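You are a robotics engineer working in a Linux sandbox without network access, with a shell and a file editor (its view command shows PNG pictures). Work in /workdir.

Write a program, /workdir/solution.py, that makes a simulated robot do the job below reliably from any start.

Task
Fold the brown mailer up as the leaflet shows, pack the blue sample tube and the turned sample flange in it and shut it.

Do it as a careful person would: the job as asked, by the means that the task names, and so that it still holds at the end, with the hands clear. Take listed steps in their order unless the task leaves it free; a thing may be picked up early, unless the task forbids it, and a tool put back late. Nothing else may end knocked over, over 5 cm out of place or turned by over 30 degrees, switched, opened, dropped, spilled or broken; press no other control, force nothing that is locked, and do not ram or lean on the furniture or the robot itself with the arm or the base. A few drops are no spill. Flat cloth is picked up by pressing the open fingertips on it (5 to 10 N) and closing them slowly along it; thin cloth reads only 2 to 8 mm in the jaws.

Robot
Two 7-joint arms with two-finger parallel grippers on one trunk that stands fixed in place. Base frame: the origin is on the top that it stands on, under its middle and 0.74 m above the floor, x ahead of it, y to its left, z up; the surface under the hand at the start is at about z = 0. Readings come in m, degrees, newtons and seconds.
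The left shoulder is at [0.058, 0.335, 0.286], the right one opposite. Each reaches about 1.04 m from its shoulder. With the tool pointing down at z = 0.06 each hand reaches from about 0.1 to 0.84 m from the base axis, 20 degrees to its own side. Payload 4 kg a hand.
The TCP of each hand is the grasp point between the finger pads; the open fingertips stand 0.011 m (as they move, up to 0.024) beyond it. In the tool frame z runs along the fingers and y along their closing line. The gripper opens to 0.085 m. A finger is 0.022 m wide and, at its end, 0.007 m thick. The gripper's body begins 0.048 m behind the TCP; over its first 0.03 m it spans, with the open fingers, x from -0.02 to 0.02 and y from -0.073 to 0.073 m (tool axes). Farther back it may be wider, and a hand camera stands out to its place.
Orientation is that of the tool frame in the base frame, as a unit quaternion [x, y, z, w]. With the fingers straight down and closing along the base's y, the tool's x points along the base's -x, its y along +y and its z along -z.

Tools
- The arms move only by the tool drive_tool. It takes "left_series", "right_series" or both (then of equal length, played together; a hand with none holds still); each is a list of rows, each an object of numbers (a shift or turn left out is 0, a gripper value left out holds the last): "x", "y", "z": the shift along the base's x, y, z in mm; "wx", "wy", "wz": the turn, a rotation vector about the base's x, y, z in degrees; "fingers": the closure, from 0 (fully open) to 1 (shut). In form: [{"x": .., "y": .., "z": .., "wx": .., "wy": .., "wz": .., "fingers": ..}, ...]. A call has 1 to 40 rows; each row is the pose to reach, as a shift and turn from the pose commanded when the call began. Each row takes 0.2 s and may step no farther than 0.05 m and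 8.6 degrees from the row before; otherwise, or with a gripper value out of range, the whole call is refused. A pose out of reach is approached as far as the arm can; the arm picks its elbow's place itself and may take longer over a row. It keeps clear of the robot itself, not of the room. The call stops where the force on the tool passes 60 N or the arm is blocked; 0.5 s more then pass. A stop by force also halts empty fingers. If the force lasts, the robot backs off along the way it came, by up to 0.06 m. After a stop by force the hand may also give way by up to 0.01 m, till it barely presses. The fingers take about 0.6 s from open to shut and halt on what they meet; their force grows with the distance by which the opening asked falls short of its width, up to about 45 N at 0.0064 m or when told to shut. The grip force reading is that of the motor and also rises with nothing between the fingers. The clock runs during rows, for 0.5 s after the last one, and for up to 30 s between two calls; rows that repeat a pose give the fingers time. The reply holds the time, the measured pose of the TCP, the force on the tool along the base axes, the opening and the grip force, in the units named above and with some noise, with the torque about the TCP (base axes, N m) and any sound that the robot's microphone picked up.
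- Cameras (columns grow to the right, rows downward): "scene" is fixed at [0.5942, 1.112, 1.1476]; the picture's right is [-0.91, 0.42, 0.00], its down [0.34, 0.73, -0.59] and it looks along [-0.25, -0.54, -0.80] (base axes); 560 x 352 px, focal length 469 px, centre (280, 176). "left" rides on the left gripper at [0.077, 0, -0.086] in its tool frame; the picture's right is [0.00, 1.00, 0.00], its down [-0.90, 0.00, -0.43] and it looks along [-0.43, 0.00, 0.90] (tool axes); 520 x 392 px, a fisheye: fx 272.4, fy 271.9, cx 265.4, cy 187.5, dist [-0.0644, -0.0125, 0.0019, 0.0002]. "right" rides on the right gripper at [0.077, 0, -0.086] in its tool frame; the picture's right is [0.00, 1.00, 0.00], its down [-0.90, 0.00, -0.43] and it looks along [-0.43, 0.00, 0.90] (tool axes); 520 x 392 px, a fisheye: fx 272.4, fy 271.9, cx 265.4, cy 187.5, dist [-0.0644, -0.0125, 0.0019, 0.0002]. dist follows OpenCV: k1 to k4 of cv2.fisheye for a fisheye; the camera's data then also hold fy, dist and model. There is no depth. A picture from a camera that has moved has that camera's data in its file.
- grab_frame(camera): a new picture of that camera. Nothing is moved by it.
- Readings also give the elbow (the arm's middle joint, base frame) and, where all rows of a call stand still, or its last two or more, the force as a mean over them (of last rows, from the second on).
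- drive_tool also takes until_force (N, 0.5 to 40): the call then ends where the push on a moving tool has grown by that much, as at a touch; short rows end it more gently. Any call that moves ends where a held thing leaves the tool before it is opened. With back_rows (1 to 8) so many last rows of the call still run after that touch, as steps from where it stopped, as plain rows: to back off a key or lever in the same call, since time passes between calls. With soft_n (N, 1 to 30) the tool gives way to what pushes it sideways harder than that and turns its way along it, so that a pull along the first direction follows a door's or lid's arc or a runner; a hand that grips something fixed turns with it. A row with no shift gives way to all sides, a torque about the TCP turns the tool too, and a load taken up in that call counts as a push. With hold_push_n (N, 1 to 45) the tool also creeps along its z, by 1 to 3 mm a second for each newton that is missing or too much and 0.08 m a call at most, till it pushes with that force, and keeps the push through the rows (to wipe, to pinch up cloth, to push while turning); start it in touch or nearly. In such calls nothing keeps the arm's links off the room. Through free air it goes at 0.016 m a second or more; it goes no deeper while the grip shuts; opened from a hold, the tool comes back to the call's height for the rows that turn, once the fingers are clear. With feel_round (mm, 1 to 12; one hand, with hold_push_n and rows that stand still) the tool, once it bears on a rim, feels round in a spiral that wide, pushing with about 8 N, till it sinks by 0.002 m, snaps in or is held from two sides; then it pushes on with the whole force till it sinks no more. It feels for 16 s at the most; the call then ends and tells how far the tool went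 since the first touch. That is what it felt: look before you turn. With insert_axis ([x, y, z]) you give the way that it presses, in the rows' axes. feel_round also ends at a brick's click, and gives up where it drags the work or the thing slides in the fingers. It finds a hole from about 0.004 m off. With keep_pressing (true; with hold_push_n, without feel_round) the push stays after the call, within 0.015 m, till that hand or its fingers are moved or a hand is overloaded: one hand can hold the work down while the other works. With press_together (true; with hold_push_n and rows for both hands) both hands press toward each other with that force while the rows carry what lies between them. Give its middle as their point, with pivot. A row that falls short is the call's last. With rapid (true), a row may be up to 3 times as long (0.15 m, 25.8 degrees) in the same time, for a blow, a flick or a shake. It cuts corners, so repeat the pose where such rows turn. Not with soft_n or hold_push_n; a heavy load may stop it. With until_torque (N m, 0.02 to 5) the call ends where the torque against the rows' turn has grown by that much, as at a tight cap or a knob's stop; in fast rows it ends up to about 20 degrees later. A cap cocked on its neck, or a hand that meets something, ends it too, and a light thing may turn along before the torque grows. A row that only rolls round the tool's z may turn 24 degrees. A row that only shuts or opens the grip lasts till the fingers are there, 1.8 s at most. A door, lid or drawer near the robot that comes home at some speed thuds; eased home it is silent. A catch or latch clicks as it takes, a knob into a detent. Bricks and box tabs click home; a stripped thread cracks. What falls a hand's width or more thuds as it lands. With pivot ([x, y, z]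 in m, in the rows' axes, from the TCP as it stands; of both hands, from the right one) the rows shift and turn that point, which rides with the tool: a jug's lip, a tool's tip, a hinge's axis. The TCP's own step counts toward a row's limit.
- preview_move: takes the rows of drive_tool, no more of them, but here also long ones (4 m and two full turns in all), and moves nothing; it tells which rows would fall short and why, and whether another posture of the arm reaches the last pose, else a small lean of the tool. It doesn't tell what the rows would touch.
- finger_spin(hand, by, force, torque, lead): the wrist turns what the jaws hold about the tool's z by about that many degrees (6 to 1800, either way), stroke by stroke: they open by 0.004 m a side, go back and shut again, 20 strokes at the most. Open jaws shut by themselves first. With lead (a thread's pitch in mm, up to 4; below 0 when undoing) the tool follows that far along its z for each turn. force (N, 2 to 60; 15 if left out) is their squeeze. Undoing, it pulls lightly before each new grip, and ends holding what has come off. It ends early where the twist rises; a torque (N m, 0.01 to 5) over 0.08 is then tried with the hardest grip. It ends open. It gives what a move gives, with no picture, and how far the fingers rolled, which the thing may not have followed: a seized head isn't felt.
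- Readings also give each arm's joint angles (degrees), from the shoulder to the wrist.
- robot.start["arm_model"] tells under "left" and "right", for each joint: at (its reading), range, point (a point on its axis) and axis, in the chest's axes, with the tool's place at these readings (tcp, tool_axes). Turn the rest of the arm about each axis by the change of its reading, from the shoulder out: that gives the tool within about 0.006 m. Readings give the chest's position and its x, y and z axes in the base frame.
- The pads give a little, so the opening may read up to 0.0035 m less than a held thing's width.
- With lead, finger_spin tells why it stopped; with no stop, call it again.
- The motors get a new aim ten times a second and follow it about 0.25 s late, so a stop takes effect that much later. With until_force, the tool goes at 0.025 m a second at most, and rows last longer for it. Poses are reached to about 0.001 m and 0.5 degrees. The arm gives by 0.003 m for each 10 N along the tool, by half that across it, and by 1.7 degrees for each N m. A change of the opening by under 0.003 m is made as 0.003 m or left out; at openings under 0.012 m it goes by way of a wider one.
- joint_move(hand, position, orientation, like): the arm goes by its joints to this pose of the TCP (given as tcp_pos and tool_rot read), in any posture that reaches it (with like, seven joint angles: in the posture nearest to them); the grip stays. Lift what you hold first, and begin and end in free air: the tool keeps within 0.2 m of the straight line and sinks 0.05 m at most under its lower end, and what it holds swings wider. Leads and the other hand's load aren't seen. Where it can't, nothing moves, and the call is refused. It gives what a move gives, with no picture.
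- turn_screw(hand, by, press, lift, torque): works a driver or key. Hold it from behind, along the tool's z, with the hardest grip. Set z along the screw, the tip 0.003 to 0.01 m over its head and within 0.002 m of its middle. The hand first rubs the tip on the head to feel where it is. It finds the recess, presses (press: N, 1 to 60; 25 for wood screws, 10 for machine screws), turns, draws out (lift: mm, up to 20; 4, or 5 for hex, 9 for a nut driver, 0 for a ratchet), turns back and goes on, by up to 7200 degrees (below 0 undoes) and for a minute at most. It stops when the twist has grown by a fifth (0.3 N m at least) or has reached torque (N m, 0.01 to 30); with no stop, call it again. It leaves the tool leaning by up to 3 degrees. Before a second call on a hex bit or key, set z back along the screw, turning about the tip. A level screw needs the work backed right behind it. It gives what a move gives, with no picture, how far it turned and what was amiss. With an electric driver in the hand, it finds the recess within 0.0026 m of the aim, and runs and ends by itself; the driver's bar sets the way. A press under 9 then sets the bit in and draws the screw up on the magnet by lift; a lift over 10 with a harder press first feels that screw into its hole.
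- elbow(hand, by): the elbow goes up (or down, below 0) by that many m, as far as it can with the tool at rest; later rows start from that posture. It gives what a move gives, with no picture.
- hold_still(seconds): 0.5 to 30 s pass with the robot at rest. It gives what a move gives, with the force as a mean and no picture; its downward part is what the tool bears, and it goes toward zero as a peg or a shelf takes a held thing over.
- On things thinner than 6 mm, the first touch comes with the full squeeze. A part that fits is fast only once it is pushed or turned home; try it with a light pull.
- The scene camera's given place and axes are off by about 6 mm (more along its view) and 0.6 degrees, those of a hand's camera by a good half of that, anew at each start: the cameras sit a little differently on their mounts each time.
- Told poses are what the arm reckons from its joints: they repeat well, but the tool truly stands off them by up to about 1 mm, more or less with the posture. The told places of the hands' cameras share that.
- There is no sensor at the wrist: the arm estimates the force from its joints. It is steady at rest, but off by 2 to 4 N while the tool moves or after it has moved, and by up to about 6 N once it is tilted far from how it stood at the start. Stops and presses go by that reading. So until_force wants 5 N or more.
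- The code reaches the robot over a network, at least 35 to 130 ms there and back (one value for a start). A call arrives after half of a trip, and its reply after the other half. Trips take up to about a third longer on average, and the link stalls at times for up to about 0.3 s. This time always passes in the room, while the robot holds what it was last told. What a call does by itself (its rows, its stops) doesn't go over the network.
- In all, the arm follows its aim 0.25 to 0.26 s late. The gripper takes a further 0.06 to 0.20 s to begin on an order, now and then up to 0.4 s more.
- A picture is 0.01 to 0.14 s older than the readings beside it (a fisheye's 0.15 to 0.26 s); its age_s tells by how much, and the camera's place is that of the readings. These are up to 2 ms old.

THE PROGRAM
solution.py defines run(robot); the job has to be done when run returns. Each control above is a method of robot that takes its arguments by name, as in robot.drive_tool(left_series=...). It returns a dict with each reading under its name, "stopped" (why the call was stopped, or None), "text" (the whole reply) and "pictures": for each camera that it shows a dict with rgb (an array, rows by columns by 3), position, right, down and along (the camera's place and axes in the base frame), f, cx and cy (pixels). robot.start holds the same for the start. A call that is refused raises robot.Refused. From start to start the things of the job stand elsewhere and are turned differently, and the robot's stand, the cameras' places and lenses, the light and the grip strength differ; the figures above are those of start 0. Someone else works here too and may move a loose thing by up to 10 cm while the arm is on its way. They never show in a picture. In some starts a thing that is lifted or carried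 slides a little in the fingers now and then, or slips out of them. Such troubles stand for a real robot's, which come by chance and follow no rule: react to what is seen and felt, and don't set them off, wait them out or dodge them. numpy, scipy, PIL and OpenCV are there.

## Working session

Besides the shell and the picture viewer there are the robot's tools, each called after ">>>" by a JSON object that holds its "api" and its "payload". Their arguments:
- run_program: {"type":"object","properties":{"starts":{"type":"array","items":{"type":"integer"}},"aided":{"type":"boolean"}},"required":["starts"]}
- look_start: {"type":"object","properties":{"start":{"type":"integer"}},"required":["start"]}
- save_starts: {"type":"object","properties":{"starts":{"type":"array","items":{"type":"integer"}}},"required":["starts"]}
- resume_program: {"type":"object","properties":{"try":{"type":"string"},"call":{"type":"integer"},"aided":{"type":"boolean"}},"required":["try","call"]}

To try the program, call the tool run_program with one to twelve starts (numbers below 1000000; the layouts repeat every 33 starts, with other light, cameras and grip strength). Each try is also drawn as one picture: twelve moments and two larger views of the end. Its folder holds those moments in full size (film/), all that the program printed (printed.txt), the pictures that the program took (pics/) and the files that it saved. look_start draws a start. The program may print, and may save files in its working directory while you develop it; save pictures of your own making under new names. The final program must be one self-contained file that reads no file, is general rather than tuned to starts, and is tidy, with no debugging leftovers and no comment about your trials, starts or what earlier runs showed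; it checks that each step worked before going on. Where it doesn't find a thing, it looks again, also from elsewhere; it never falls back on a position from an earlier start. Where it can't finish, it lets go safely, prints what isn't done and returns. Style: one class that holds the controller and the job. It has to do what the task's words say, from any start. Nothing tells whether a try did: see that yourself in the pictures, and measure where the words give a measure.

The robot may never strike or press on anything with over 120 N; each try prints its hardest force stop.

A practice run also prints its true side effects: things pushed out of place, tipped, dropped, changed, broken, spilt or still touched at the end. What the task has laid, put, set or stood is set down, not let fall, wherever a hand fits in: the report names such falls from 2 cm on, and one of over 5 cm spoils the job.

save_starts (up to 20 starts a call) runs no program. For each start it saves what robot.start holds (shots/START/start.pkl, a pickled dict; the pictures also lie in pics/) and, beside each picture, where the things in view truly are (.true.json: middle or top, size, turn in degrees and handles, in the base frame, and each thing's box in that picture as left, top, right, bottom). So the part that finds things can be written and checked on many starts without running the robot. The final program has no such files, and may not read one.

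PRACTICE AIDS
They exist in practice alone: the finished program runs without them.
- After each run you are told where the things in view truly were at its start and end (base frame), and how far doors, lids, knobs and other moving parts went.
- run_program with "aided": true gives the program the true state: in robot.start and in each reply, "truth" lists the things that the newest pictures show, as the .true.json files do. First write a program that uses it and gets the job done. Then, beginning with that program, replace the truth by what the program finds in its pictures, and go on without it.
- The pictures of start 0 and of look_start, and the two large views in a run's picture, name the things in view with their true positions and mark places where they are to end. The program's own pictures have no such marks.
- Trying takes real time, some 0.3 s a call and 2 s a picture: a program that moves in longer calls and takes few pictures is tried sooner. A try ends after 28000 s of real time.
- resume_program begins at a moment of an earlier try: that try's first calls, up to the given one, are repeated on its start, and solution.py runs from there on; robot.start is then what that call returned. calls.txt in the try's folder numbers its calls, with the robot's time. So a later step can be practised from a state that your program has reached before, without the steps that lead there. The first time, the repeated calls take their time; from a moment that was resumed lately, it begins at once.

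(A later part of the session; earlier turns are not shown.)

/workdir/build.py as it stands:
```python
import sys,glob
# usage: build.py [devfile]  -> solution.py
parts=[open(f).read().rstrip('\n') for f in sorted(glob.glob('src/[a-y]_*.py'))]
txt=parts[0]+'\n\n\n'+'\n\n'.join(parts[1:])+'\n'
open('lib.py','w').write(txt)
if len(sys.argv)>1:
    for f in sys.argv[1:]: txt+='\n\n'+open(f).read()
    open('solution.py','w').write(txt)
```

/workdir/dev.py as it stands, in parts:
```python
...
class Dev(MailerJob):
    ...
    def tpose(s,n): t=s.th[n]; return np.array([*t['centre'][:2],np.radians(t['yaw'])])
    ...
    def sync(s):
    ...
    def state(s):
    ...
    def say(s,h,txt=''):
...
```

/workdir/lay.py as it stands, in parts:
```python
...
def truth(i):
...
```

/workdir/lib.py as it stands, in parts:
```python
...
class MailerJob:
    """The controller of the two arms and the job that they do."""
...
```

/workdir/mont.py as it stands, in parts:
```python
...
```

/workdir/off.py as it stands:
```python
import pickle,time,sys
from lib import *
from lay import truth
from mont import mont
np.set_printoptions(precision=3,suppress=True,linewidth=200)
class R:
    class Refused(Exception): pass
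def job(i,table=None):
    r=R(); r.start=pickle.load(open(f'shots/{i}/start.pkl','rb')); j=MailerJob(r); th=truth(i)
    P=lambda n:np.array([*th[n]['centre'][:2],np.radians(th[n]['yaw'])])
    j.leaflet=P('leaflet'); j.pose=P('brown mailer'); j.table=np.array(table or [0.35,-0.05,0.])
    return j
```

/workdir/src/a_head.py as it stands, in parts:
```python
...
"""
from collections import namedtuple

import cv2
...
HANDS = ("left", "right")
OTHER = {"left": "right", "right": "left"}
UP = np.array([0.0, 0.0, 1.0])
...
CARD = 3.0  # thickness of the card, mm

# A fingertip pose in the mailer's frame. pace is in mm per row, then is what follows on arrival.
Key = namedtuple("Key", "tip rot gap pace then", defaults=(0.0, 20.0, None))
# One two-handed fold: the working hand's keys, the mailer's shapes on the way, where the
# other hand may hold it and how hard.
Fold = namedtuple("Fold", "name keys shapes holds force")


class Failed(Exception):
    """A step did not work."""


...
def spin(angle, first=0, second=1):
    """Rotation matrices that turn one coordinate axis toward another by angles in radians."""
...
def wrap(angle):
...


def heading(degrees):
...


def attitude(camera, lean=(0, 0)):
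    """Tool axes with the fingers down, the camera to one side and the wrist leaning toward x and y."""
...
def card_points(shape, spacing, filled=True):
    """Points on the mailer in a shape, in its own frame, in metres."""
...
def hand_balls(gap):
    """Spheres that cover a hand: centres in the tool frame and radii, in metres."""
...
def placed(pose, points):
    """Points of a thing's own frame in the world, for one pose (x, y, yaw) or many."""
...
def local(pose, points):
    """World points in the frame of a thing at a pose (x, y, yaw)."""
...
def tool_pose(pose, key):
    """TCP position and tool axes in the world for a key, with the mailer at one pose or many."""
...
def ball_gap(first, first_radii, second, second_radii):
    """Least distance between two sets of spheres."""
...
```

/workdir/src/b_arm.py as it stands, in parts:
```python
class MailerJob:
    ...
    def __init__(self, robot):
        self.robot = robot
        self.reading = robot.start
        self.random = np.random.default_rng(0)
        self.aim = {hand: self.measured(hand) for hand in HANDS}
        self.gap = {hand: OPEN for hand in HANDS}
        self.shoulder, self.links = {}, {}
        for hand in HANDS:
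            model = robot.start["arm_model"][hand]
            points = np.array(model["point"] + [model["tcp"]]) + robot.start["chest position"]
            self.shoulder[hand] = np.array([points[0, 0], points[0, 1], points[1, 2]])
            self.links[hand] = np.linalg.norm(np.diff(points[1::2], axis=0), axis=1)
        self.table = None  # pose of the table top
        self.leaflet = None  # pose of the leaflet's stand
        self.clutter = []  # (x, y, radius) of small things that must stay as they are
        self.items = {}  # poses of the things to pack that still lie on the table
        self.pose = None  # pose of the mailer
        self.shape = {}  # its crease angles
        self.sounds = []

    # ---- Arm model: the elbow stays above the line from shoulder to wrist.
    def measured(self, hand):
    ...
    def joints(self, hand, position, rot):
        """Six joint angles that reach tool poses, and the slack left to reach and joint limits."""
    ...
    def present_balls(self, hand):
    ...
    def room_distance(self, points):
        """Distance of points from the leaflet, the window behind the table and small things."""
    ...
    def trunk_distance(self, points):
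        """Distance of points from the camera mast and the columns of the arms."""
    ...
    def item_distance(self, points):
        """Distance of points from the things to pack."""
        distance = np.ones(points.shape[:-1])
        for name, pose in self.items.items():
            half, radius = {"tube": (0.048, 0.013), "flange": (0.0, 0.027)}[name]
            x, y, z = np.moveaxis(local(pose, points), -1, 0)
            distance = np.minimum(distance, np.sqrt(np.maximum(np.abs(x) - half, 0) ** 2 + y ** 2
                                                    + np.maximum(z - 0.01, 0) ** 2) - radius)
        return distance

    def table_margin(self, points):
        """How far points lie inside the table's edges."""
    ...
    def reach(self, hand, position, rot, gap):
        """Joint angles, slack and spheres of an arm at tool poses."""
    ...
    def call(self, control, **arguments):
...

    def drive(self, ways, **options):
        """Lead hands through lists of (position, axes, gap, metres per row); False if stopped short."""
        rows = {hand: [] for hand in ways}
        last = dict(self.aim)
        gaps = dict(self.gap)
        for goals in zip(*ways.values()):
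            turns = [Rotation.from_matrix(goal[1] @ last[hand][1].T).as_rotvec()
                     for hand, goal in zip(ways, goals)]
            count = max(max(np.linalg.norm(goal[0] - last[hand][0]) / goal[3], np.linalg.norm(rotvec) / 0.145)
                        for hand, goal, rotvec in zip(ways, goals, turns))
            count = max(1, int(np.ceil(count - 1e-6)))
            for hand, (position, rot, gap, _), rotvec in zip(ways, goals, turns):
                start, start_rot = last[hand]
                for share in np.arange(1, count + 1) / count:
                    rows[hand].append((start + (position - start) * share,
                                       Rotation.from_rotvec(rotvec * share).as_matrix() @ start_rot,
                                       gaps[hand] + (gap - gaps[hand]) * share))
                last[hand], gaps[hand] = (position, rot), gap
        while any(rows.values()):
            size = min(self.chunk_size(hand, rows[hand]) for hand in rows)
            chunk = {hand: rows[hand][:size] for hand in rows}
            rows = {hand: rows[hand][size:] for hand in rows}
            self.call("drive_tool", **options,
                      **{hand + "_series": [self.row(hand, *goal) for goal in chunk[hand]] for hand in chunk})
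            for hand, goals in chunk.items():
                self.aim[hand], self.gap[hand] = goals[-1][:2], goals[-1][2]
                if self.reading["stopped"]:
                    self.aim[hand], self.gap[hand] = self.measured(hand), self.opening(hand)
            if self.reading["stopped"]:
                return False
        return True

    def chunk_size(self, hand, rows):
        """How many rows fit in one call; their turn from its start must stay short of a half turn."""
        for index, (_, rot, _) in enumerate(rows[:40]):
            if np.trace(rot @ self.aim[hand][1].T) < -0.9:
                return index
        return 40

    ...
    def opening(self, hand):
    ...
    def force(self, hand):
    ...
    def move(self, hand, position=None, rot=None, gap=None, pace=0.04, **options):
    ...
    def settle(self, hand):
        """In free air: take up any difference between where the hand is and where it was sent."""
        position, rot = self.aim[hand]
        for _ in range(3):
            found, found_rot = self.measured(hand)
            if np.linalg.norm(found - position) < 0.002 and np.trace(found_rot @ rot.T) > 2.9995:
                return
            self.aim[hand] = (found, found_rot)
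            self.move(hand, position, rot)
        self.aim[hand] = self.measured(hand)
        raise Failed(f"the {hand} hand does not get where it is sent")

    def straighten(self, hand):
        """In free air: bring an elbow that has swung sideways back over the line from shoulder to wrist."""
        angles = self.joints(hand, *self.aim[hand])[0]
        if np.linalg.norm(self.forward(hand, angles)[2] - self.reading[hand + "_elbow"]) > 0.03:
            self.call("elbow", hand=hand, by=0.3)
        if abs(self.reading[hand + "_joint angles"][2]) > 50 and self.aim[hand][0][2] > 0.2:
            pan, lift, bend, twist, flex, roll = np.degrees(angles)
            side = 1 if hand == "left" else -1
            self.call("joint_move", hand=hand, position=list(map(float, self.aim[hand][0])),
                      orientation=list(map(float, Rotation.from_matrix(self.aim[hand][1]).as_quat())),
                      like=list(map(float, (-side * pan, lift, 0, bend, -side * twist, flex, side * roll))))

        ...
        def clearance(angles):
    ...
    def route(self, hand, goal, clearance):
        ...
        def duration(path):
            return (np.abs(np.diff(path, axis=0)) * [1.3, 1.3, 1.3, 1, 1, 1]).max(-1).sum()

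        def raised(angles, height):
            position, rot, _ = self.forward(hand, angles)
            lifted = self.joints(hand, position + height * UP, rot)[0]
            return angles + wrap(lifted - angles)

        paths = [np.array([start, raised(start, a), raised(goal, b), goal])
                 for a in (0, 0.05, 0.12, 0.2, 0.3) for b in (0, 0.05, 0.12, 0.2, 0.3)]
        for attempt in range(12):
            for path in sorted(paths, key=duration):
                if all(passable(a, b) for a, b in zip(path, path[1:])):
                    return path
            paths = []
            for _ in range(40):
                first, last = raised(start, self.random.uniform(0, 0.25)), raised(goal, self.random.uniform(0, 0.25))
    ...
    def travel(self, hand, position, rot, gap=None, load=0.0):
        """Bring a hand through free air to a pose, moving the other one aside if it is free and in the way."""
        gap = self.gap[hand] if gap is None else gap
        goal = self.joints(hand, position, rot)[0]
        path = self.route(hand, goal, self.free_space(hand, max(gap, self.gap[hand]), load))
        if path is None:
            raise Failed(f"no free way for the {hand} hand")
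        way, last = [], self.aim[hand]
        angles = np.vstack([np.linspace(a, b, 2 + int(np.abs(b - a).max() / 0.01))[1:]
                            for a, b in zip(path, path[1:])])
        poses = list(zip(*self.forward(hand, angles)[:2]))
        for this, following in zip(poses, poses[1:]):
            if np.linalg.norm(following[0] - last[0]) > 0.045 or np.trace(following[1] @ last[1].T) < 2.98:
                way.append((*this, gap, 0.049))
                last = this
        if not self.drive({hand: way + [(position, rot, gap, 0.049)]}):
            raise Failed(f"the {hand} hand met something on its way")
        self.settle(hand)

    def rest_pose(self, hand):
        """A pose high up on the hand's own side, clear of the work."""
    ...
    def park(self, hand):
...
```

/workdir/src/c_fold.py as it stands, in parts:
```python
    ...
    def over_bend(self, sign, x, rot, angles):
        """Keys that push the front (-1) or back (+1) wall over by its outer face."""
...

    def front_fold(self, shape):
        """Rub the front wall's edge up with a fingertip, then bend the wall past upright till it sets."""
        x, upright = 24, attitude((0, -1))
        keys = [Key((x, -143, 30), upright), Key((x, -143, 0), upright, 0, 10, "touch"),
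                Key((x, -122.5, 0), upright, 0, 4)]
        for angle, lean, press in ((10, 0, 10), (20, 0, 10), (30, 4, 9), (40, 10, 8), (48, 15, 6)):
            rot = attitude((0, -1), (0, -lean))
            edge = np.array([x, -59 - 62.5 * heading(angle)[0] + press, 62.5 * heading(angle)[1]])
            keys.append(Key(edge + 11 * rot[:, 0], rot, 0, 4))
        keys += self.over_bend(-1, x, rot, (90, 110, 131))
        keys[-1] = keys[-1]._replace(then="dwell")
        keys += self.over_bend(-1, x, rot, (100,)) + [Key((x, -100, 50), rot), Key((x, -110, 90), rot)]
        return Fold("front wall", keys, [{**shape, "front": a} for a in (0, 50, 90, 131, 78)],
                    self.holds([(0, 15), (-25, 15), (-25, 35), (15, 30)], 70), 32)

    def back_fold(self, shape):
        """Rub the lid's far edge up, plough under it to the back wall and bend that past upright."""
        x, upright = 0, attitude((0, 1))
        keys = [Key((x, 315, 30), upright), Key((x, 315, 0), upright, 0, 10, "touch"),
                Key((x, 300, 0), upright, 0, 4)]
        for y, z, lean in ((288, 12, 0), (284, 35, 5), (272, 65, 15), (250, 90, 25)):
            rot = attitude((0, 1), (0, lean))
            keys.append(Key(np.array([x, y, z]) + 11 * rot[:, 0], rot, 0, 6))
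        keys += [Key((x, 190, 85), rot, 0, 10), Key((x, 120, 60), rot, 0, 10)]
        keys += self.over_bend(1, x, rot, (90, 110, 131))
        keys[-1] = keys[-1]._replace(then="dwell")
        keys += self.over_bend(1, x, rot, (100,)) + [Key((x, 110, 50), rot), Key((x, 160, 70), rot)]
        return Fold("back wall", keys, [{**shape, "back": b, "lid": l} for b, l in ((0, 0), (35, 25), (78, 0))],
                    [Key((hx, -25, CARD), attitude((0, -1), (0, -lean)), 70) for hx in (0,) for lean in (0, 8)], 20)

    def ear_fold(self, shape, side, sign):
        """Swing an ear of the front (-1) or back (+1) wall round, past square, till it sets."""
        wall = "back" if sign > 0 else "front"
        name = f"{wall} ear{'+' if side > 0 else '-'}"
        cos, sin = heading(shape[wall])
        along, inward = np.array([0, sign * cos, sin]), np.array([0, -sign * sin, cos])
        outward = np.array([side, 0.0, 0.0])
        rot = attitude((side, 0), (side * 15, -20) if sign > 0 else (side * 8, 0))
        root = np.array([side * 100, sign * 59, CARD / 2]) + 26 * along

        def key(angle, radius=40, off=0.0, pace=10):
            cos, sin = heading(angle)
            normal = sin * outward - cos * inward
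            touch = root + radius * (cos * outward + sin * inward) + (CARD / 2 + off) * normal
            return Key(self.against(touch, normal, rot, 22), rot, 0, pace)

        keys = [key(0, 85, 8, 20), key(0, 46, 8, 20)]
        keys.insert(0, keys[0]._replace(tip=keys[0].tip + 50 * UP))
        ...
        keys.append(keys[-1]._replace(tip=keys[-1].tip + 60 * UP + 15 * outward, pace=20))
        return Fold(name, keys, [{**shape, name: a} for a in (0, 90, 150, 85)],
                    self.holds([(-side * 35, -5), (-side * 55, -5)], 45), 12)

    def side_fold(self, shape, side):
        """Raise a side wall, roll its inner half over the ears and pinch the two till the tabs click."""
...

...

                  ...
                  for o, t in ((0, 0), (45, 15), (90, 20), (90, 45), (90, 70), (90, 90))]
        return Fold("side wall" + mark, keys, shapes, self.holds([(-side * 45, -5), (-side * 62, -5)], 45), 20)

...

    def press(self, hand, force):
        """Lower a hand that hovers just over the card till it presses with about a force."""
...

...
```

```bash
cd /workdir
python - <<'EOF'
s=open('src/a_head.py').read()
s=s.replace('''from collections import namedtuple
''','''import re
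from collections import namedtuple
''')
s=s.replace('''# One two-handed fold: the working hand's keys, the mailer's shapes on the way, where the
# other hand may hold it and how hard.
Fold = namedtuple("Fold", "name keys shapes holds force")
''','''# One two-handed fold: alternative lists of keys for the working hand, the mailer's shapes on the
# way, where the other hand may hold it and how hard.
Fold = namedtuple("Fold", "name strokes shapes holds force")
''')
s+='''

def composed(pose, step):
    """Poses after steps that are given in the frames of those poses."""
    cos, sin = np.cos(pose[..., 2]), np.sin(pose[..., 2])
    return pose + np.stack([cos * step[..., 0] - sin * step[..., 1], sin * step[..., 0] + cos * step[..., 1],
                            step[..., 2] + 0 * cos], axis=-1)


def between(first, second, spacing=0.012):
    """Poses of the mailer on the straight way from one pose to another."""
    step = np.r_[second[:2] - first[:2], wrap(second[2] - first[2])]
    return first + np.outer(np.linspace(0, 1, 2 + int(np.linalg.norm(step * [1, 1, 0.25]) / spacing)), step)


def key_balls(key):
    """The spheres of a hand at a key, in the mailer's frame."""
    position, rot = tool_pose(np.zeros(3), key)
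    centres, radii = hand_balls(key.gap)
    return position + centres @ rot.T, radii


def raised(key, height):
    """The key lifted so that the lowest corner of the fingertips is at a height over it."""
    return key._replace(tip=np.asarray(key.tip) + (height + 11 * abs(key.rot[2, 0])) * UP)


def withdrawn(key, distance):
    """The key drawn back along the fingers."""
    return key._replace(tip=np.asarray(key.tip) - distance * key.rot[:, 2], pace=20.0, then=None)
'''
open('src/a_head.py','w').write(s)

s=open('src/b_arm.py').read()
old=s[s.index('    def drive(self'):s.index('    def chunk_size')]
new='''    def drive(self, ways, **options):
        """Lead hands through lists of (position, axes, gap, metres per row); False if stopped short."""
        rows = {hand: [] for hand in ways}
        last = {hand: (*self.aim[hand], self.gap[hand]) for hand in ways}
        for goals in zip(*ways.values()):
            turns = [Rotation.from_matrix(goal[1] @ last[hand][1].T).as_rotvec()
                     for hand, goal in zip(ways, goals)]
            count = max(max(np.linalg.norm(goal[0] - last[hand][0]) / goal[3], np.linalg.norm(rotvec) / 0.145,
                            abs(goal[2] - last[hand][2]) / (2000 * goal[3]))
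                        for hand, goal, rotvec in zip(ways, goals, turns))
            count = max(1, int(np.ceil(count - 1e-6)))
            for hand, (position, rot, gap, _), rotvec in zip(ways, goals, turns):
                start, start_rot, start_gap = last[hand]
                for share in np.arange(1, count + 1) / count:
                    rows[hand].append((start + (position - start) * share,
                                       Rotation.from_rotvec(rotvec * share).as_matrix() @ start_rot,
                                       start_gap + (gap - start_gap) * share))
                last[hand] = (position, rot, gap)
        while any(rows.values()):
            size = min(self.chunk_size(hand, rows[hand]) for hand in rows)
            stop = self.call("drive_tool", **options, **{
                hand + "_series": [self.row(hand, *goal) for goal in rows[hand][:size]] for hand in rows})["stopped"]
            for hand in rows:
                self.aim[hand], self.gap[hand] = rows[hand][:size][-1][:2], rows[hand][:size][-1][2]
                if stop:
                    self.aim[hand] = self.measured(hand)
            if stop and "left the tool" in stop and self.load is None:
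                done = int(re.search(r"\\d+", stop).group()) - 1
                return self.drive({hand: [(*goal, 0.049) for goal in rows[hand][done:]] for hand in rows}, **options)
            if stop:
                return False
            rows = {hand: rows[hand][size:] for hand in rows}
        return True

'''
s=s.replace(old,new)
s=s.replace('''        self.sounds = []
''','''        self.load = None  # name of the thing that a hand carries
        self.sounds = []
''')
s=s.replace('''        self.settle(hand)

    def rest_pose''','''        self.straighten(hand)
        self.settle(hand)

    def rest_pose''')
s=s.replace("def raised(angles, height)","def lifted(angles, height)").replace('''            lifted = self.joints(hand, position + height * UP, rot)[0]
            return angles + wrap(lifted - angles)''','''            return angles + wrap(self.joints(hand, position + height * UP, rot)[0] - angles)''').replace("raised(start","lifted(start").replace("raised(goal","lifted(goal")
s=s.replace('''        self.aim[hand] = self.measured(hand)
        raise Failed(f"the {hand} hand does not get''','''        self.aim[hand] = self.measured(hand)
        raise Failed(f"the {hand} hand does not get''')
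s=s.replace("- self.reading[hand + \"_elbow\"]) > 0.03:","- self.reading[hand + \"_elbow\"]) > 0.04:")
open('src/b_arm.py','w').write(s)
EOF
cat > src/d_do.py <<'EOF'
    # ---- Doing a fold

    def press(self, hand, force):
        """Lower a hand that hovers just over the card till it presses with about a force."""
        start = self.force(hand)[2]
        self.move(hand, self.aim[hand][0] - (0.008 + force * 0.0003) * UP, pace=0.005)
        for _ in range(4):
            missing = force - (self.force(hand)[2] - start)
            if abs(missing) < 2.5 + 0.1 * force:
                return
            self.move(hand, self.aim[hand][0] - min(missing * 0.00032, 0.005) * UP)
        raise Failed(f"the {hand} hand finds nothing to press on")

    def approach(self, hand, keys, poses=None):
        """Bring a hand to the first of some keys, with the other hand out of the way of them all."""
        poses = self.pose[None] if poses is None else poses
        other = self.present_balls(OTHER[hand])
        if self.holder is None:
            for key in keys:
                if ball_gap(*self.reach(hand, *tool_pose(poses, key), key.gap)[2:], *other).min() < 0.04:
                    self.park(OTHER[hand])
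                    break
        self.travel(hand, *tool_pose(self.pose, keys[0]), keys[0].gap)

    def take_hold(self, hand, key, force):
        """Press the fingertips on the card or, for a key that says so, pinch it between them."""
        if key.then == "grip":
            self.approach(hand, [withdrawn(key, 65), key])
            self.stroke(hand, [key])
        else:
            self.approach(hand, [raised(key, 70), key])
            self.move(hand, tool_pose(self.pose, raised(key, 8))[0])
            self.press(hand, force)
        self.holder = hand

    def let_go(self, key):
        hand, self.holder = self.holder, None
        if key.then == "grip":
            self.stroke(hand, [key._replace(then="pause"), withdrawn(key, 65)])
        else:
            self.stroke(hand, [raised(key, 10)._replace(pace=10), raised(key, 80)._replace(pace=40)])

    def stroke(self, hand, keys):
        """Lead a hand through keys. After a touch, heights count from the table as it was felt."""
        way, lift = [], 0.0
        for index, key in enumerate(keys):
            position, rot = tool_pose(self.pose, key)
            way.append((position + (lift - 0.002 * (key.then == "touch")) * UP, rot, key.gap, key.pace / 1000))
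            if key.then or index == len(keys) - 1:
                if not self.drive({hand: way}):
                    raise Failed(f"the {hand} hand was stopped in a fold")
                way = []
            if key.then == "touch":
                lift = self.measured(hand)[0][2] - position[2] - 0.0003
            elif key.then == "dwell":
                self.call("hold_still", seconds=4.0)
            elif key.then == "grip":
                self.move(hand, tool_pose(self.pose, key._replace(gap=0))[0], gap=0, pace=0.005)

    def perform(self, fold, worker, keys, hold):
        self.take_hold(OTHER[worker], hold, fold.force)
        self.approach(worker, keys)
        self.stroke(worker, keys[1:])
        self.shape = fold.shapes[-1]
        self.let_go(hold)
EOF
cat > src/e_plan.py <<'EOF'
    # ---- Where to do a fold

    @staticmethod
    def usable_holds(fold, keys):
        """The holds that keep clear of the card and of the working hand, with their clearance."""
        cloud = np.vstack([card_points(shape, 8) for shape in fold.shapes] + [UP[None]])
        card = cKDTree(cloud[cloud[:, 2] > 0.012])
        worker = np.array([key_balls(key)[0] for key in keys])
        usable = []
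        for hold in fold.holds:
            centres, radii = key_balls(raised(hold, 0))
            room = ball_gap(worker, radii, centres, radii).min() - 0.008
            if hold.then is None:
                room = min([room] + [(card.query(centres + height * UP)[0] - radii).min() + 0.008
                                     for height in (0, 0.03, 0.07)])
            if room > 0.01:
                usable.append((hold, room))
        return usable

    def card_slack(self, poses, shapes):
        """Clearance of the mailer in some shapes, at many poses. Flat card passes under the trunk."""
        cloud = np.vstack([card_points(shape, 30, filled=False) for shape in shapes])
        cloud = cloud[np.unique(np.round(cloud / 0.025), axis=0, return_index=True)[1]]
        floor = np.array([[x, y, 0] for x in (-0.1, 0.1) for y in (-0.06, 0.06)])
        slack = self.table_margin(placed(poses, floor)).min(-1) - 0.01
        for part in np.array_split(np.flatnonzero(slack > -0.03), 1 + len(poses) // 3000):
            points = placed(poses[part], cloud)
            slack[part] = np.minimum(slack[part], self.room_distance(points).min(-1))
            if (cloud[:, 2] > 0.004).any():
                slack[part] = np.minimum(slack[part], self.trunk_distance(points[:, cloud[:, 2] > 0.004]).min(-1))
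        return slack

    @staticmethod
    def footprint(shapes, keys=()):
        """A search tree of the places, in the mailer's frame, where card or fingers come near the table."""
        cloud = np.vstack([card_points(shape, 15) for shape in shapes] + [key_balls(key)[0] for key in keys])
        return cKDTree(cloud[cloud[:, 2] < 0.045, :2])

    def item_slack(self, poses, footprint, items=None):
        """Clearance of a footprint from the things to pack, at many poses of the mailer."""
        slack = np.ones(len(poses))
        for name, pose in (self.items if items is None else items).items():
            half, radius = ITEM_SIZES[name]
            for point in placed(pose, np.outer([-half, 0, half], [1, 0, 0])):
                offset = np.einsum("ni,nij->nj", point - poses * [1, 1, 0], spin(poses[:, 2]))
                slack = np.minimum(slack, footprint.query(offset[:, :2])[0] - radius - 0.01)
        return slack

    def fold_slack(self, fold, poses, enough=0.03):
        """For each pose of the mailer: the best slack for a fold and the (hand, keys, hold) that give it."""
        base = self.card_slack(poses, fold.shapes)
        best, choice = np.zeros(len(poses)), np.full(len(poses), None)
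        for keys in fold.strokes:
            holds = self.usable_holds(fold, keys)
            for worker in HANDS:
                live = np.flatnonzero(np.minimum(base, enough) > best + 0.002)
                slack, roll, trail = base[live], None, []
                for index, key in enumerate(keys):
                    position, rot = tool_pose(poses[live], key)
                    angles, room, balls, radii = self.reach(worker, position, rot, key.gap)
                    if key.then == "touch":
                        room = np.minimum(room, self.table_margin(position) - 0.015)
                    if roll is not None:
                        room[np.abs(angles[:, 5] - roll) > np.pi] = -1
                    if index % 3 == 1 or key.then:
                        trail.append(balls[:, 8:].astype(np.float32))
                    keep = np.minimum(slack, room) > best[live]
                    live, slack, roll = live[keep], np.minimum(slack, room)[keep], angles[keep, 5]
                    trail = [part[keep] for part in trail]
                for hold, clear in holds:
                    todo = np.flatnonzero(np.minimum(np.minimum(slack, clear), enough) > best[live] + 0.002)
                    if not len(todo):
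                        continue
                    room = np.minimum(slack[todo], clear)
                    for key in (withdrawn(hold, 65) if hold.then == "grip" else raised(hold, 70), hold):
                        _, more, balls, radii = self.reach(OTHER[worker], *tool_pose(poses[live[todo]], key), key.gap)
                        keep = np.minimum(room, more) > best[live[todo]]
                        todo, room, balls = todo[keep], np.minimum(room, more)[keep], balls[keep].astype(np.float32)
                    for part in trail:
                        room = np.minimum(room, ball_gap(part[todo], radii[8:], balls[:, 8:], radii[8:]) - 0.008)
                    for index, value in zip(live[todo], room):
                        if value > best[index]:
                            best[index], choice[index] = value, (worker, keys, hold)
        return best, choice

    @staticmethod
    def handles():
        """Ways to pinch the standing front wall, upright ones first."""
        return [Key((x, -62, 34), attitude((camera, 0), (lean, -5)), 44, 15, "grip")
                for lean in (0, 15, -15, 28, -28) for x in (40, -40) for camera in (1, -1)]

    def handle_slack(self, hand, key, poses):
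        return np.minimum(*(self.reach(hand, *tool_pose(poses, k), k.gap)[1] for k in (key, withdrawn(key, 65))))

    def cell(self, poses):
        """Indices of the grid poses nearest to some poses."""
        where = np.round(local(self.table, poses * [1, 1, 0])[..., :2] / GRID_STEP).astype(int)
        turn_index = np.round(poses[..., 2] / (2 * np.pi) * GRID[2]).astype(int)
        return np.ravel_multi_index((where[..., 0] + GRID[0] // 2, where[..., 1] + GRID[1] // 2, turn_index),
                                    GRID, mode=("clip", "clip", "wrap"))

    def survey(self, folds):
        """For a grid of mailer poses, find how much slack each fold has and where the mailer can be led."""
        cells = np.indices(GRID).reshape(3, -1).T
        self.grid = placed(self.table, (cells - np.array(GRID) // 2) * [GRID_STEP, GRID_STEP, 0])
        self.grid[:, 2] = cells[:, 2] * 2 * np.pi / GRID[2]
        edges = []
        for step in ((1, 0, 0), (0, 1, 0), (1, 1, 0), (1, -1, 0), (0, 0, 1)):
            target = np.ravel_multi_index((cells + step).T, GRID, mode=("clip", "clip", "wrap"))
            edges.append((np.arange(len(cells)), target, np.full(len(cells), 0.5 * np.linalg.norm(step))))
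        self.edges = [np.concatenate(part) for part in zip(*edges)]
        held = np.zeros(len(self.grid), bool)
        near = self.card_slack(self.grid, [FOLDED]) > 0
        for key in self.handles()[::3]:
            for hand in HANDS:
                todo = np.flatnonzero(near & ~held)
                held[todo] = self.handle_slack(hand, key, self.grid[todo]) > 0.005
        near &= np.max([np.linalg.norm(self.grid[:, :2] - shoulder[:2], axis=1)
                        for shoulder in self.shoulder.values()], axis=0) < 0.95
        self.stages = []
        for fold in folds:
            slack, free = np.zeros(len(self.grid)), np.zeros(len(self.grid))
            slack[near] = self.fold_slack(fold, self.grid[near])[0]
            movable = held if fold.shapes[0] else np.ones(len(self.grid), bool)
            free[movable] = self.card_slack(self.grid[movable], fold.shapes[:1])
            self.stages.append(Stage(slack, free, self.footprint(fold.shapes, fold.strokes[0]),
                                     self.footprint(fold.shapes[:1])))

    @staticmethod
    def risk(slack):
        """The cost, in seconds, of working with little slack."""
        return np.where(slack > 0.003, 80 * np.clip(1 - slack / 0.028, 0, 1) ** 2, np.inf)

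    def plan(self, first, item_cost):
        """For each fold from the first on: the cost of the rest if it is done at a grid pose, the cost if
        the mailer may be moved before, and the next grid pose on that way."""
        count, rest, policies = len(self.grid), 0.0, []
        for stage in self.stages[:first - 1 if first else None:-1]:
            here = rest + self.risk(stage.slack)
            live = np.flatnonzero(np.isfinite(here))
            here[live] += np.where(self.item_slack(self.grid[live], stage.busy) < 0.02, item_cost, 0)
            toll = np.where(stage.free > 0.008, np.where(stage.free > 0.025, 1.0, 4.0), np.inf)
            live = np.flatnonzero(np.isfinite(toll))
            toll[live] += np.where(self.item_slack(self.grid[live], stage.covered) < 0.012, item_cost / 10, 0)
            start, end, weight = self.edges
            weight = np.r_[weight * (toll[start] + toll[end]) / 2, here + 1]
            start, end = np.r_[start, np.full(count, count)], np.r_[end, np.arange(count)]
            usable = np.isfinite(weight) & (start != end)
            graph = sparse.csr_matrix((weight[usable], (start[usable], end[usable])), (count + 1, count + 1))
            moved, onward = dijkstra(graph, False, count, return_predecessors=True)
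            policies.insert(0, Policy(here, moved[:count] + REGRIP, onward[:count]))
            rest = np.minimum(here, moved[:count] + REGRIP)
        return policies

    def lead_way(self, stage, policy, shape, start):
        """Mailer poses, close together, that lead from a pose to where a fold is best done."""
        nearby = np.unique(self.cell(start + np.mgrid[-2:3, -2:3, -2:3].reshape(3, -1).T * [0.025, 0.025, 0.15]))
        offsets = self.grid[nearby] - start
        offsets[:, 2] = 0.25 * wrap(offsets[:, 2])
        cost = policy.moved[nearby] + 150 * np.linalg.norm(offsets, axis=1)
        if not np.isfinite(cost.min()):
            raise Failed("there is no way to lead the mailer to where the next fold can be done")
        cells = [nearby[cost.argmin()]]
        while policy.onward[cells[-1]] < len(self.grid):
            cells.append(policy.onward[cells[-1]])
        corners = np.vstack([start, self.grid[cells]])

        def slack(poses):
            return np.minimum(self.card_slack(poses, [shape]), self.item_slack(poses, stage.covered))

        room, way, index = slack(corners), [start[None]], 0
        while index < len(corners) - 1:
            for goal in range(len(corners) - 1, index, -1):
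                poses = between(way[-1][-1], corners[goal])
                if goal == index + 1 or (np.isfinite(policy.moved[self.cell(poses[3:])]).all() and
                                         slack(poses).min() >= min(room[index:goal + 1].min(), 0.02) - 0.002):
                    break
            way.append(poses[1:])
            index = goal
        return np.vstack(way)

    # ---- Moving the mailer

    def lead(self, way):
        """Slide the mailer along a way by its front wall, changing grips where needed."""
        while len(way) > 1:
            options = []
            for order, key in enumerate(self.handles()):
                for hand in HANDS:
                    roll = self.joints(hand, *tool_pose(way, key))[0][:, 5]
                    slack = self.handle_slack(hand, key, way)
                    good = np.cumprod((slack > 0) & (np.abs(np.diff(roll, prepend=roll[0])) < 1)).sum()
                    if good > 1:
                        options.append((good + 100 * min(slack[:good].min(), 0.02) - 0.02 * order, good, hand, key))
            if not options:
                raise Failed("no hand can lead the mailer on")
            _, good, hand, key = max(options, key=lambda option: option[0])
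            self.approach(hand, [withdrawn(key, 65), key], way[:good])
            self.take_hold(hand, key, 0)
            if not 0.001 < self.reading[hand + "_finger_force"] or self.opening(hand) > 8:
                raise Failed("the front wall is not between the fingers")
            goals = tool_pose(way[np.r_[2:good:2, good - 1]], key._replace(gap=0))
            if not self.drive({hand: [(position, rot, 0, 0.03) for position, rot in zip(*goals)]}):
                raise Failed("the mailer is stuck")
            self.pose, way = way[good - 1], way[good - 1:]
            self.let_go(key)

    @staticmethod
    def pushes():
        """Ways to push the flat blank with two fingertips at an edge: the keys and the steps that result."""
        edges = [((x, -121.5), 90, 76) for x in (-50, 0, 50)] + [((0, 293), -90, 76)]
        for side in (1, -1):
            inward = 90 + 90 * side
            edges += [((side * 238, 0), inward, 52), ((side * 143, 190), inward, 22),
                      ((side * 152, -84), inward, 20), ((side * 204, -54.5), 90 + 2.3 * side, 40),
                      ((side * 204, 54.5), -90 - 2.3 * side, 40)]
        pushes = []
        for point, inward, gap in edges:
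            keys = [Key((*(point - 11 * heading(inward)), 0), attitude(camera * heading(inward)), gap)
                    for camera in (1, -1)]
            for slant in (-14, 0, 14):
                push, arm = heading(inward + slant), (np.array(point) - BLANK_MIDDLE) / 1000
                rate = (arm[0] * push[1] - arm[1] * push[0]) / BLANK_RADIUS ** 2
                scale = 0.025 / np.linalg.norm(push + rate * np.array([-arm[1], arm[0]]))
                step = scale * np.r_[push + rate * np.array([BLANK_MIDDLE[1], -BLANK_MIDDLE[0]]) / 1000, rate]
                step[:2] = spin(step[2] / 2)[:2, :2] @ step[:2]
                steps = [np.zeros(3)]
                for _ in range(9):
                    steps.append(composed(steps[-1], step))
                pushes.append((keys, heading(inward), np.array(steps)))
        return pushes

    def push_plan(self, policy, item_cost):
        """The best series of pushes toward a pose for the first fold, as (hand, key, direction, poses)."""
        stage, pushes = self.stages[0], self.pushes()
        beam, best = [(0.0, self.pose, [])], (np.inf, [])
        for _ in range(5):
            starts, found = np.array([pose for _, pose, _ in beam]), {}
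            for keys, inward, steps in pushes:
                ways = composed(starts[:, None], steps)
                card = self.card_slack(ways.reshape(-1, 3), [{}]).reshape(len(starts), -1)
                items = self.item_slack(ways.reshape(-1, 3), stage.covered).reshape(len(starts), -1)
                clear = card >= np.minimum(card[:, :1] - 0.001, 0.025)
                toll = np.cumsum(items < np.minimum(items[:, :1] - 0.001, 0.025), axis=1) > 0
                for key, hand in ((key, hand) for key in keys for hand in HANDS):
                    position, rot = tool_pose(ways, key)
                    angles, slack, balls, radii = self.reach(hand, position, rot, key.gap)
                    slack = np.minimum(slack, self.table_margin(position) - 0.05)
                    roll = np.abs(angles[..., 5] - angles[:, :1, 5]) < 2.5
                    near = np.cumsum((self.item_distance(balls) - radii).min(-1) < 0.025, axis=1) > 0
                    slack[:, 0] -= 0.012
                    for row, step in np.argwhere(np.cumprod(clear & roll & (slack > 0.003), axis=1)[:, 1:]) + [0, 1]:
                        cost = beam[row][0] + REGRIP + step + (item_cost if toll[row, step] or near[row, step] else 0)
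                        found[cost, row, id(steps), step] = (ways[row, step], row, (hand, key, inward, ways[row, :step + 1]))
            if not found:
                break
            costs, moves = np.array([key[0] for key in found]), list(found.values())
            ends = np.array([move[0] for move in moves])
            around = self.cell(ends[:, None] + 0.6 * np.r_[np.zeros((1, 3)), np.eye(3), -np.eye(3)] * [0.03, 0.03, 0.17])
            moved = policy.moved[around[:, 0]]
            done = costs + np.minimum(policy.here[around], moved[:, None] + 60).mean(1)
            done[~np.isfinite(policy.here[around[:, 0]])] = np.inf
            if done.min() < best[0]:
                _, row, push = moves[done.argmin()]
                best = (done.min(), beam[row][2] + [push])
            promise = costs + moved
            order = np.argsort(promise)
            order = order[np.sort(np.unique(self.cell(ends[order]) // 2, return_index=True)[1])]
            beam = [(costs[i], ends[i], beam[moves[i][1]][2] + [moves[i][2]])
                    for i in order[:60] if promise[i] < best[0]]
            if not beam:
                break
        return best

    def push(self, hand, key, inward, way):
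        """Push the flat blank along a way with the fingertips on the table at its edge."""
        back = key._replace(tip=key.tip - np.r_[14 * inward, 0])
        self.approach(hand, [raised(back, 45), key], way)
        self.stroke(hand, [back._replace(pace=10, then="touch")])
        lift = self.measured(hand)[0][2] - tool_pose(self.pose, key)[0][2] - 0.0005
        goals = [(position + lift * UP, rot, key.gap, 0.013) for position, rot in zip(*tool_pose(way, key))]
        if not self.drive({hand: goals}):
            raise Failed("the blank is stuck")
        self.pose = way[-1]
        self.stroke(hand, [raised(back, 3), raised(back, 60)._replace(pace=40)])
EOF
python - <<'EOF'
s=open('/workdir/src/c_fold.py').read()
s=s[:s.index('    def press(self')].rstrip()+'\n'
s=s.replace('''    def front_fold(self, shape):
        """Rub the front wall's edge up with a fingertip, then bend the wall past upright till it sets."""
        x, upright = 24, attitude((0, -1))''','''    def front_fold(self, shape):
        """Rub the front wall's edge up with a fingertip, then bend the wall past upright till it sets."""
        return Fold("front wall", [self.front_stroke(x) for x in (24, -24, 60, -60)],
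                    [{**shape, "front": a} for a in (50, 90, 131, 78)],
                    self.holds([(0, 15), (-25, 15), (25, 15), (-25, 35), (25, 35)], 70), 32)

    def front_stroke(self, x):
        upright = attitude((0, -1))''')
s=s.replace('''        keys += self.over_bend(-1, x, rot, (100,)) + [Key((x, -100, 50), rot), Key((x, -110, 90), rot)]
        return Fold("front wall", keys, [{**shape, "front": a} for a in (0, 50, 90, 131, 78)],
                    self.holds([(0, 15), (-25, 15), (-25, 35), (15, 30)], 70), 32)
''','''        return keys + self.over_bend(-1, x, rot, (100,)) + [Key((x, -100, 50), rot), Key((x, -110, 90), rot)]
''').replace('''[{**shape, "front": a} for a in (50, 90, 131, 78)]''','''[shape] + [{**shape, "front": a} for a in (50, 90, 131, 78)]''')
s=s.replace('''        x, upright = 0, attitude((0, 1))''','''        return Fold("back wall", [self.back_stroke(x) for x in (0, 40, -40)],
                    [{**shape, "back": b, "lid": l} for b, l in ((0, 0), (35, 25), (78, 0))],
                    [Key((x, -25, CARD), attitude((0, -1), (lean, -4)), 70, then="press")
                     for lean in (0,) for x in (0, 35, -35)], 20)

    def back_stroke(self, x):
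        upright = attitude((0, 1))''')
old=s[s.index('        keys += self.over_bend(1, x, rot, (100,))'):s.index('    def ear_fold')]
s=s.replace(old,'''        return keys + self.over_bend(1, x, rot, (100,)) + [Key((x, 110, 50), rot), Key((x, 160, 70), rot)]

''')
s=s.replace('Fold(name, keys,','Fold(name, [keys],').replace('Fold("side wall" + mark, keys,','Fold("side wall" + mark, [keys],')
open('/workdir/src/c_fold.py','w').write(s)
s=open('/workdir/src/a_head.py').read()
s=s.replace('''
# A fingertip pose''','''BLANK_MIDDLE, BLANK_RADIUS = np.array([0.0, 58.0]), 0.15  # centre (mm) and spread (m) of the blank's friction
ITEM_SIZES = {"tube": (0.045, 0.013), "flange": (0.0, 0.027)}  # half length of the core, and radius round it
GRID, GRID_STEP = (25, 45, 36), 0.03  # mailer poses that the planner weighs: depth, length, turn
REGRIP = 25.0  # cost of one more grip or push, in seconds
FOLDED = {"front": 90, "back": 90, "lid": 90, "tuck": 90, **{
    name + mark: 90 for name in ("front ear", "back ear", "outer", "top", "inner", "wing") for mark in "+-"}}

# A fingertip pose''')
s=s.replace('''

class Failed''','''# Over the grid of poses: a fold's slack and the slack for moving the mailer before it; the
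# footprints of the fold and of the mailer before it.
Stage = namedtuple("Stage", "slack free busy covered")
Policy = namedtuple("Policy", "here moved onward")


class Failed''')
open('/workdir/src/a_head.py','w').write(s)
s=open('/workdir/src/b_arm.py').read()
s=s.replace('''half, radius = {"tube": (0.048, 0.013), "flange": (0.0, 0.027)}[name]''','half, radius = ITEM_SIZES[name]')
s=s.replace('''        self.load = None''','''        self.holder = None  # the hand that holds the mailer
        self.load = None''')
open('/workdir/src/b_arm.py','w').write(s)
EOF
python build.py; cat > t2.py <<'EOF'
from off import *
j=job(20); th=truth(20)
P=lambda n:np.array([*th[n]['centre'][:2],np.radians(th[n]['yaw'])])
j.items={'tube':P('blue sample tube'),'flange':P('turned sample flange')}; j.clutter=[(0.52,0.5,0.04)]
sh={}
folds=[j.front_fold(sh)]; folds.append(j.back_fold(folds[-1].shapes[-1]))
for g in (-1,1):
    for s in (1,-1): folds.append(j.ear_fold(folds[-1].shapes[-1],s,g))
for s in (1,-1): folds.append(j.side_fold(folds[-1].shapes[-1],s))
t=time.time(); j.survey(folds); print(time.time()-t,[(s.slack>0.01).sum() for s in j.stages],[(s.free>0.01).sum() for s in j.stages])
t=time.time(); pol=j.plan(0,30); print(time.time()-t)
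print(j.fold_slack(folds[0],j.pose[None])[0],pol[0].here[j.cell(j.pose)],pol[0].moved[j.cell(j.pose)])
t=time.time(); c,pl=j.push_plan(pol[0],30); print(time.time()-t,c,[(p[0],p[1].tip,p[3][-1]) for p in pl])
p=pl[-1][3][-1]
for k,f in enumerate(folds):
    c=j.cell(p)
    if k and pol[k].moved[c]<pol[k].here[c]:
        w=j.lead_way(j.stages[k],pol[k],f.shapes[0],p); p=w[-1]; print('  lead',len(w))
    b,ch=j.fold_slack(f,p[None]); print(f.name,p[:2],np.degrees(p[2]).round(),b,ch[0] and ch[0][0],j.item_slack(p[None],j.stages[k].busy))
EOF
python t2.py
```

```text
20.195024490356445 [np.int64(1809), np.int64(213), np.int64(1763), np.int64(1852), np.int64(1805), np.int64(1796), np.int64(946), np.int64(789)] [np.int64(10562), np.int64(6273), np.int64(7112), np.int64(7299), np.int64(7562), np.int64(7632), np.int64(7708), np.int64(9361)]
0.27420902252197266
[0.] inf 105.36131818075906
2.8351728916168213 215.5998714067737 [('right', (np.float64(-50.0), np.float64(-132.5), 0), array([ 0.242, -0.193, -2.925]))]
front wall [ 0.242 -0.193] -168.0 [0.008] left [-0.032]
  lead 12
back wall [ 0.23 -0.17] -140.0 [0.022] right [0.023]
  lead 42
front ear+ [ 0.41 -0.32] -50.0 [0.026] right [0.174]
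front ear- [ 0.41 -0.32] -50.0 [0.025] left [0.174]
back ear+ [ 0.41 -0.32] -50.0 [0.023] right [0.174]
back ear- [ 0.41 -0.32] -50.0 [0.026] left [0.174]
side wall+ [ 0.41 -0.32] -50.0 [0.017] right [0.174]
side wall- [ 0.41 -0.32] -50.0 [0.017] left [0.174]
```

```bash
cd /workdir; cat >> src/e_plan.py <<'EOF'

    def bring(self, index, fold):
        """Move the mailer till a fold can be done; returns the working hand, its keys and the hold."""
        for attempt in range(10):
            self.locate()
            stage, (policy, *later) = self.stages[index], self.plan(index, 300)
            (slack,), (choice,) = self.fold_slack(fold, self.pose[None])
            cell = self.cell(self.pose)
            rest = min(later[0].here[cell], later[0].moved[cell]) if later else 0.0
            stay = self.risk(slack) + min(rest, 1e4)
            if self.item_slack(self.pose[None], stage.busy)[0] < 0.008:
                stay = np.inf
            if stay < policy.moved[cell] + 30 * attempt:
                return choice
            if fold.shapes[0]:
                self.lead(self.lead_way(stage, policy, fold.shapes[0], self.pose))
                continue
            cost, pushes = self.push_plan(policy, 300)
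            if stay < cost + 30 * attempt:
                return choice
            if not pushes:
                break
            self.push(*pushes[0])
        raise Failed(f"the mailer cannot be brought to where its {fold.name} can be folded")
EOF
cat >> dev.py <<'EOF'
def _setup(s,table=(0.35,-0.05,0.),leaflet=(0.579,-0.062,-87),clutter=[(0.52,0.5,0.04)]):
    s.table=np.array(table); s.leaflet=np.array([leaflet[0],leaflet[1],np.radians(leaflet[2])]); s.clutter=clutter
    s.items={k:s.tpose(n) for k,n in (('tube','blue sample tube'),('flange','turned sample flange')) if n in s.th}
    s.sync()
Dev.setup=_setup
def _locate(s):
    old=s.pose.copy(); s.sync(); d=s.pose-old
    print(s.ncall,'locate: off',(d[:2]*1000).round(),np.degrees(wrap(d[2])).round(1),s.state())
Dev.locate=_locate
def _stroke(s,hand,keys):
    if not s.trace or len(keys)<4: return MailerJob.stroke(s,hand,keys)
    lift=0
    for i,key in enumerate(keys):
        position,rot=tool_pose(s.pose,key)
        ok=s.drive({hand:[(position+(lift-0.002*(key.then=='touch'))*UP,rot,key.gap,key.pace/1000)]})
        if key.then=='touch': lift=s.measured(hand)[0][2]-position[2]-0.0003
        elif key.then=='dwell': s.call('hold_still',seconds=4.0)
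        s.say(hand,f"k{i}{np.round(key.tip).astype(int)}".replace('  ',' '))
        if not ok: raise Failed('stopped')
Dev.stroke=_stroke
def _folds(j):
    folds=[j.front_fold({})]; folds.append(j.back_fold(folds[-1].shapes[-1]))
    for g in (-1,1):
        for s in (1,-1): folds.append(j.ear_fold(folds[-1].shapes[-1],s,g))
    for s in (1,-1): folds.append(j.side_fold(folds[-1].shapes[-1],s))
    return folds
Dev.folds=_folds
EOF
python - <<'EOF'
import sys; sys.path.insert(0,'/workdir')
from lay import truth
print(truth(20).get('tape measure'))
EOF
cat > x.py <<'EOF'
def run(robot):
    j=Dev(robot); j.setup(); j.trace=True
    for h in HANDS: j.straighten(h)
    folds=j.folds(); j.survey(folds)
    for k in (0,1):
        w,keys,hold=j.bring(k,folds[k]); print(j.ncall,folds[k].name,w,keys[0].tip,hold.tip,hold.rot[:,0],hold.rot[:,2])
        j.perform(folds[k],w,keys,hold); j.locate()
EOF
python build.py dev.py x.py
```

```text
None
```

>>> {"api": "run_program", "payload": {"starts": [20], "aided": true}}

```text
start 20: the program crashed; ended at 150 s after 55 calls; force stops 0; side effects: none; picture: runs/015_start20/film.png
truly, at the start (base frame, m): brown mailer middle [0.242, -0.069, 0.002], turned -166.0 degrees; blue sample tube middle [0.227, 0.211, 0.01], turned -104.0 degrees; brown mailer inside top [0.243, -0.073, 0.003], turned -166.0 degrees; turned sample flange middle [0.01, -0.205, 0.009], turned 124.0 degrees; brown mailer left front ear middle [0.342, 0.048, 0.002], turned to -0.0 degrees (shut 90.0, open 0.0); leaflet middle [0.579, -0.062, 0.133], turned -87.0 degrees; brown mailer left inner wall middle [0.439, -0.019, 0.002], turned to 0.0 degrees (shut 90.0, open 0.0); brown mailer left wall top middle [0.406, -0.027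, 0.002], turned to 0.0 degrees (shut 90.0, open 0.0); brown mailer left outer wall middle [0.372, -0.036, 0.002], turned to -0.0 degrees (shut 90.0, open 0.0); brown mailer left lid wing middle [0.398, -0.215, 0.002], turned to 0.0 degrees (shut 90.0, open 0.0); brown mailer lid middle [0.286, -0.243, 0.002], turned to -0.0 degrees (shut 90.0, open 0.0); brown mailer tuck flap middle [0.307, -0.326, 0.002], turned to -0.0 degrees (shut 90.0, open 0.0); brown mailer front wall middle [0.219, 0.018, 0.002], turned to 0.0 degrees (shut 90.0, open 0.0); brown mailer left back ear middle [0.386, -0.125, 0.002], turned to 0.0 degrees (shut 90.0, open 0.0); brown mailer back wall middle [0.264, -0.157, 0.002], turned to -0.0 degrees (shut 90.0, open 0.0); brown mailer right lid wing middle [0.174, -0.272, 0.002], turned to 0.0 degrees (shut 90.0, open 0.0)
truly, at the end (base frame, m): brown mailer middle [0.216, -0.452, 0.002], turned 146.0 degrees; blue sample tube middle [0.227, 0.211, 0.01], turned -104.0 degrees; brown mailer inside top [0.213, -0.455, 0.003], turned 146.0 degrees; turned sample flange middle [-0.025, -0.233, 0.009], turned 79.0 degrees; brown mailer left back ear middle [0.269, -0.597, 0.002], turned to 0.0 degrees (shut 90.0, open 0.0); brown mailer left inner wall middle [0.384, -0.568, 0.002], turned to 0.0 degrees (shut 90.0, open 0.0); brown mailer left wall top middle [0.356, -0.548, 0.002], turned to -0.0 degrees (shut 90.0, open 0.0); brown mailer left outer wall middle [0.327, -0.528, 0.002], turned to -0.0 degrees (shut 90.0, open 0.0); brown mailer left lid wing middle [0.209, -0.666, 0.002], turned to 0.0 degrees (shut 90.0, open 0.0); brown mailer left front ear middle [0.37, -0.45, 0.002], turned to 0.0 degrees (shut 90.0, open 0.0); brown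 mailer back wall middle [0.164, -0.527, 0.002], turned to -0.0 degrees (shut 90.0, open 0.0); brown mailer lid middle [0.114, -0.6, 0.002], turned to 0.0 degrees (shut 90.0, open 0.0); brown mailer front wall middle [0.267, -0.378, 0.002], turned to 0.0 degrees (shut 90.0, open 0.0); brown mailer tuck flap middle [0.066, -0.67, 0.002], turned to 0.0 degrees (shut 90.0, open 0.0); brown mailer right back ear middle [0.061, -0.454, 0.002], turned to 0.0 degrees (shut 90.0, open 0.0); brown mailer right lid wing middle [0.018, -0.535, 0.002], turned to 0.0 degrees (shut 90.0, open 0.0)
truly, parts that move: brown mailer left front ear turns from 90 (shut) to 0 (open) degrees: -0 at the start, -0 to -0 on the way, 0 at the end; brown mailer left inner wall turns from 90 (shut) to 0 (open) degrees: 0 at the start, 0 to 0 on the way, 0 at the end; brown mailer left wall top turns from 90 (shut) to 0 (open) degrees: 0 at the start, 0 to 0 on the way, -0 at the end; brown mailer left outer wall turns from 90 (shut) to 0 (open) degrees: -0 at the start, -0 to -0 on the way, -0 at the end; brown mailer left lid wing turns from 90 (shut) to 0 (open) degrees: 0 at the start, 0 to 0 on the way, 0 at the end; brown mailer lid turns from 90 (shut) to 0 (open) degrees: -0 at the start, -0 to -0 on the way, 0 at the end; brown mailer tuck flap turns from 90 (shut) to 0 (open) degrees: -0 at the start, -0 to -0 on the way, 0 at the end; brown mailer front wall turns from 90 (shut) to 0 (open) degrees: 0 at the start, -0.1 to 0 on the way, 0 at the end
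3 locate: off [0. 0.] 0.0 [0.242 -0.069 0.002 -166.0 t0] 
8 locate: off [2. 6.] -4.4 [0.244 -0.187 0.002 -172.0 t0] 
15 locate: off [0. 7.] -5.1 [0.228 -0.328 0.002 -179.0 t0] 
20 locate: off [-23.   8.] 2.0 [0.234 -0.422 0.002 160.0 t0] 
25 locate: off [-16.   2.] 2.3 [0.224 -0.457 0.002 145.0 t0] 
29 locate: off [-2. -1.] 0.2 [0.217 -0.466 0.002 141.0 t0] 
33 locate: off [-5.  2.] 0.3 [0.212 -0.474 0.002 137.0 t0] 
39 locate: off [-1.  2.] -0.5 [0.215 -0.464 0.002 141.0 t0] 
43 locate: off [-0.  1.] -0.5 [0.218 -0.454 0.002 145.0 t0] 
49 locate: off [-3.  0.] 0.3 [0.213 -0.463 0.002 141.0 t0] 
Traceback (most recent call last):
  File "solution.py", line 1078, in run
    w,keys,hold=j.bring(k,folds[k]); print(j.ncall,folds[k].name,w,keys[0].tip,hold.tip,hold.rot[:,0],hold.rot[:,2])
                ~~~~~~~^^^^^^^^^^^^
  File "solution.py", line 1004, in bring
    raise Failed(f"the mailer cannot be brought to where its {fold.name} can be folded")
<run_path>.Failed: the mailer cannot be brought to where its front wall can be folded
```

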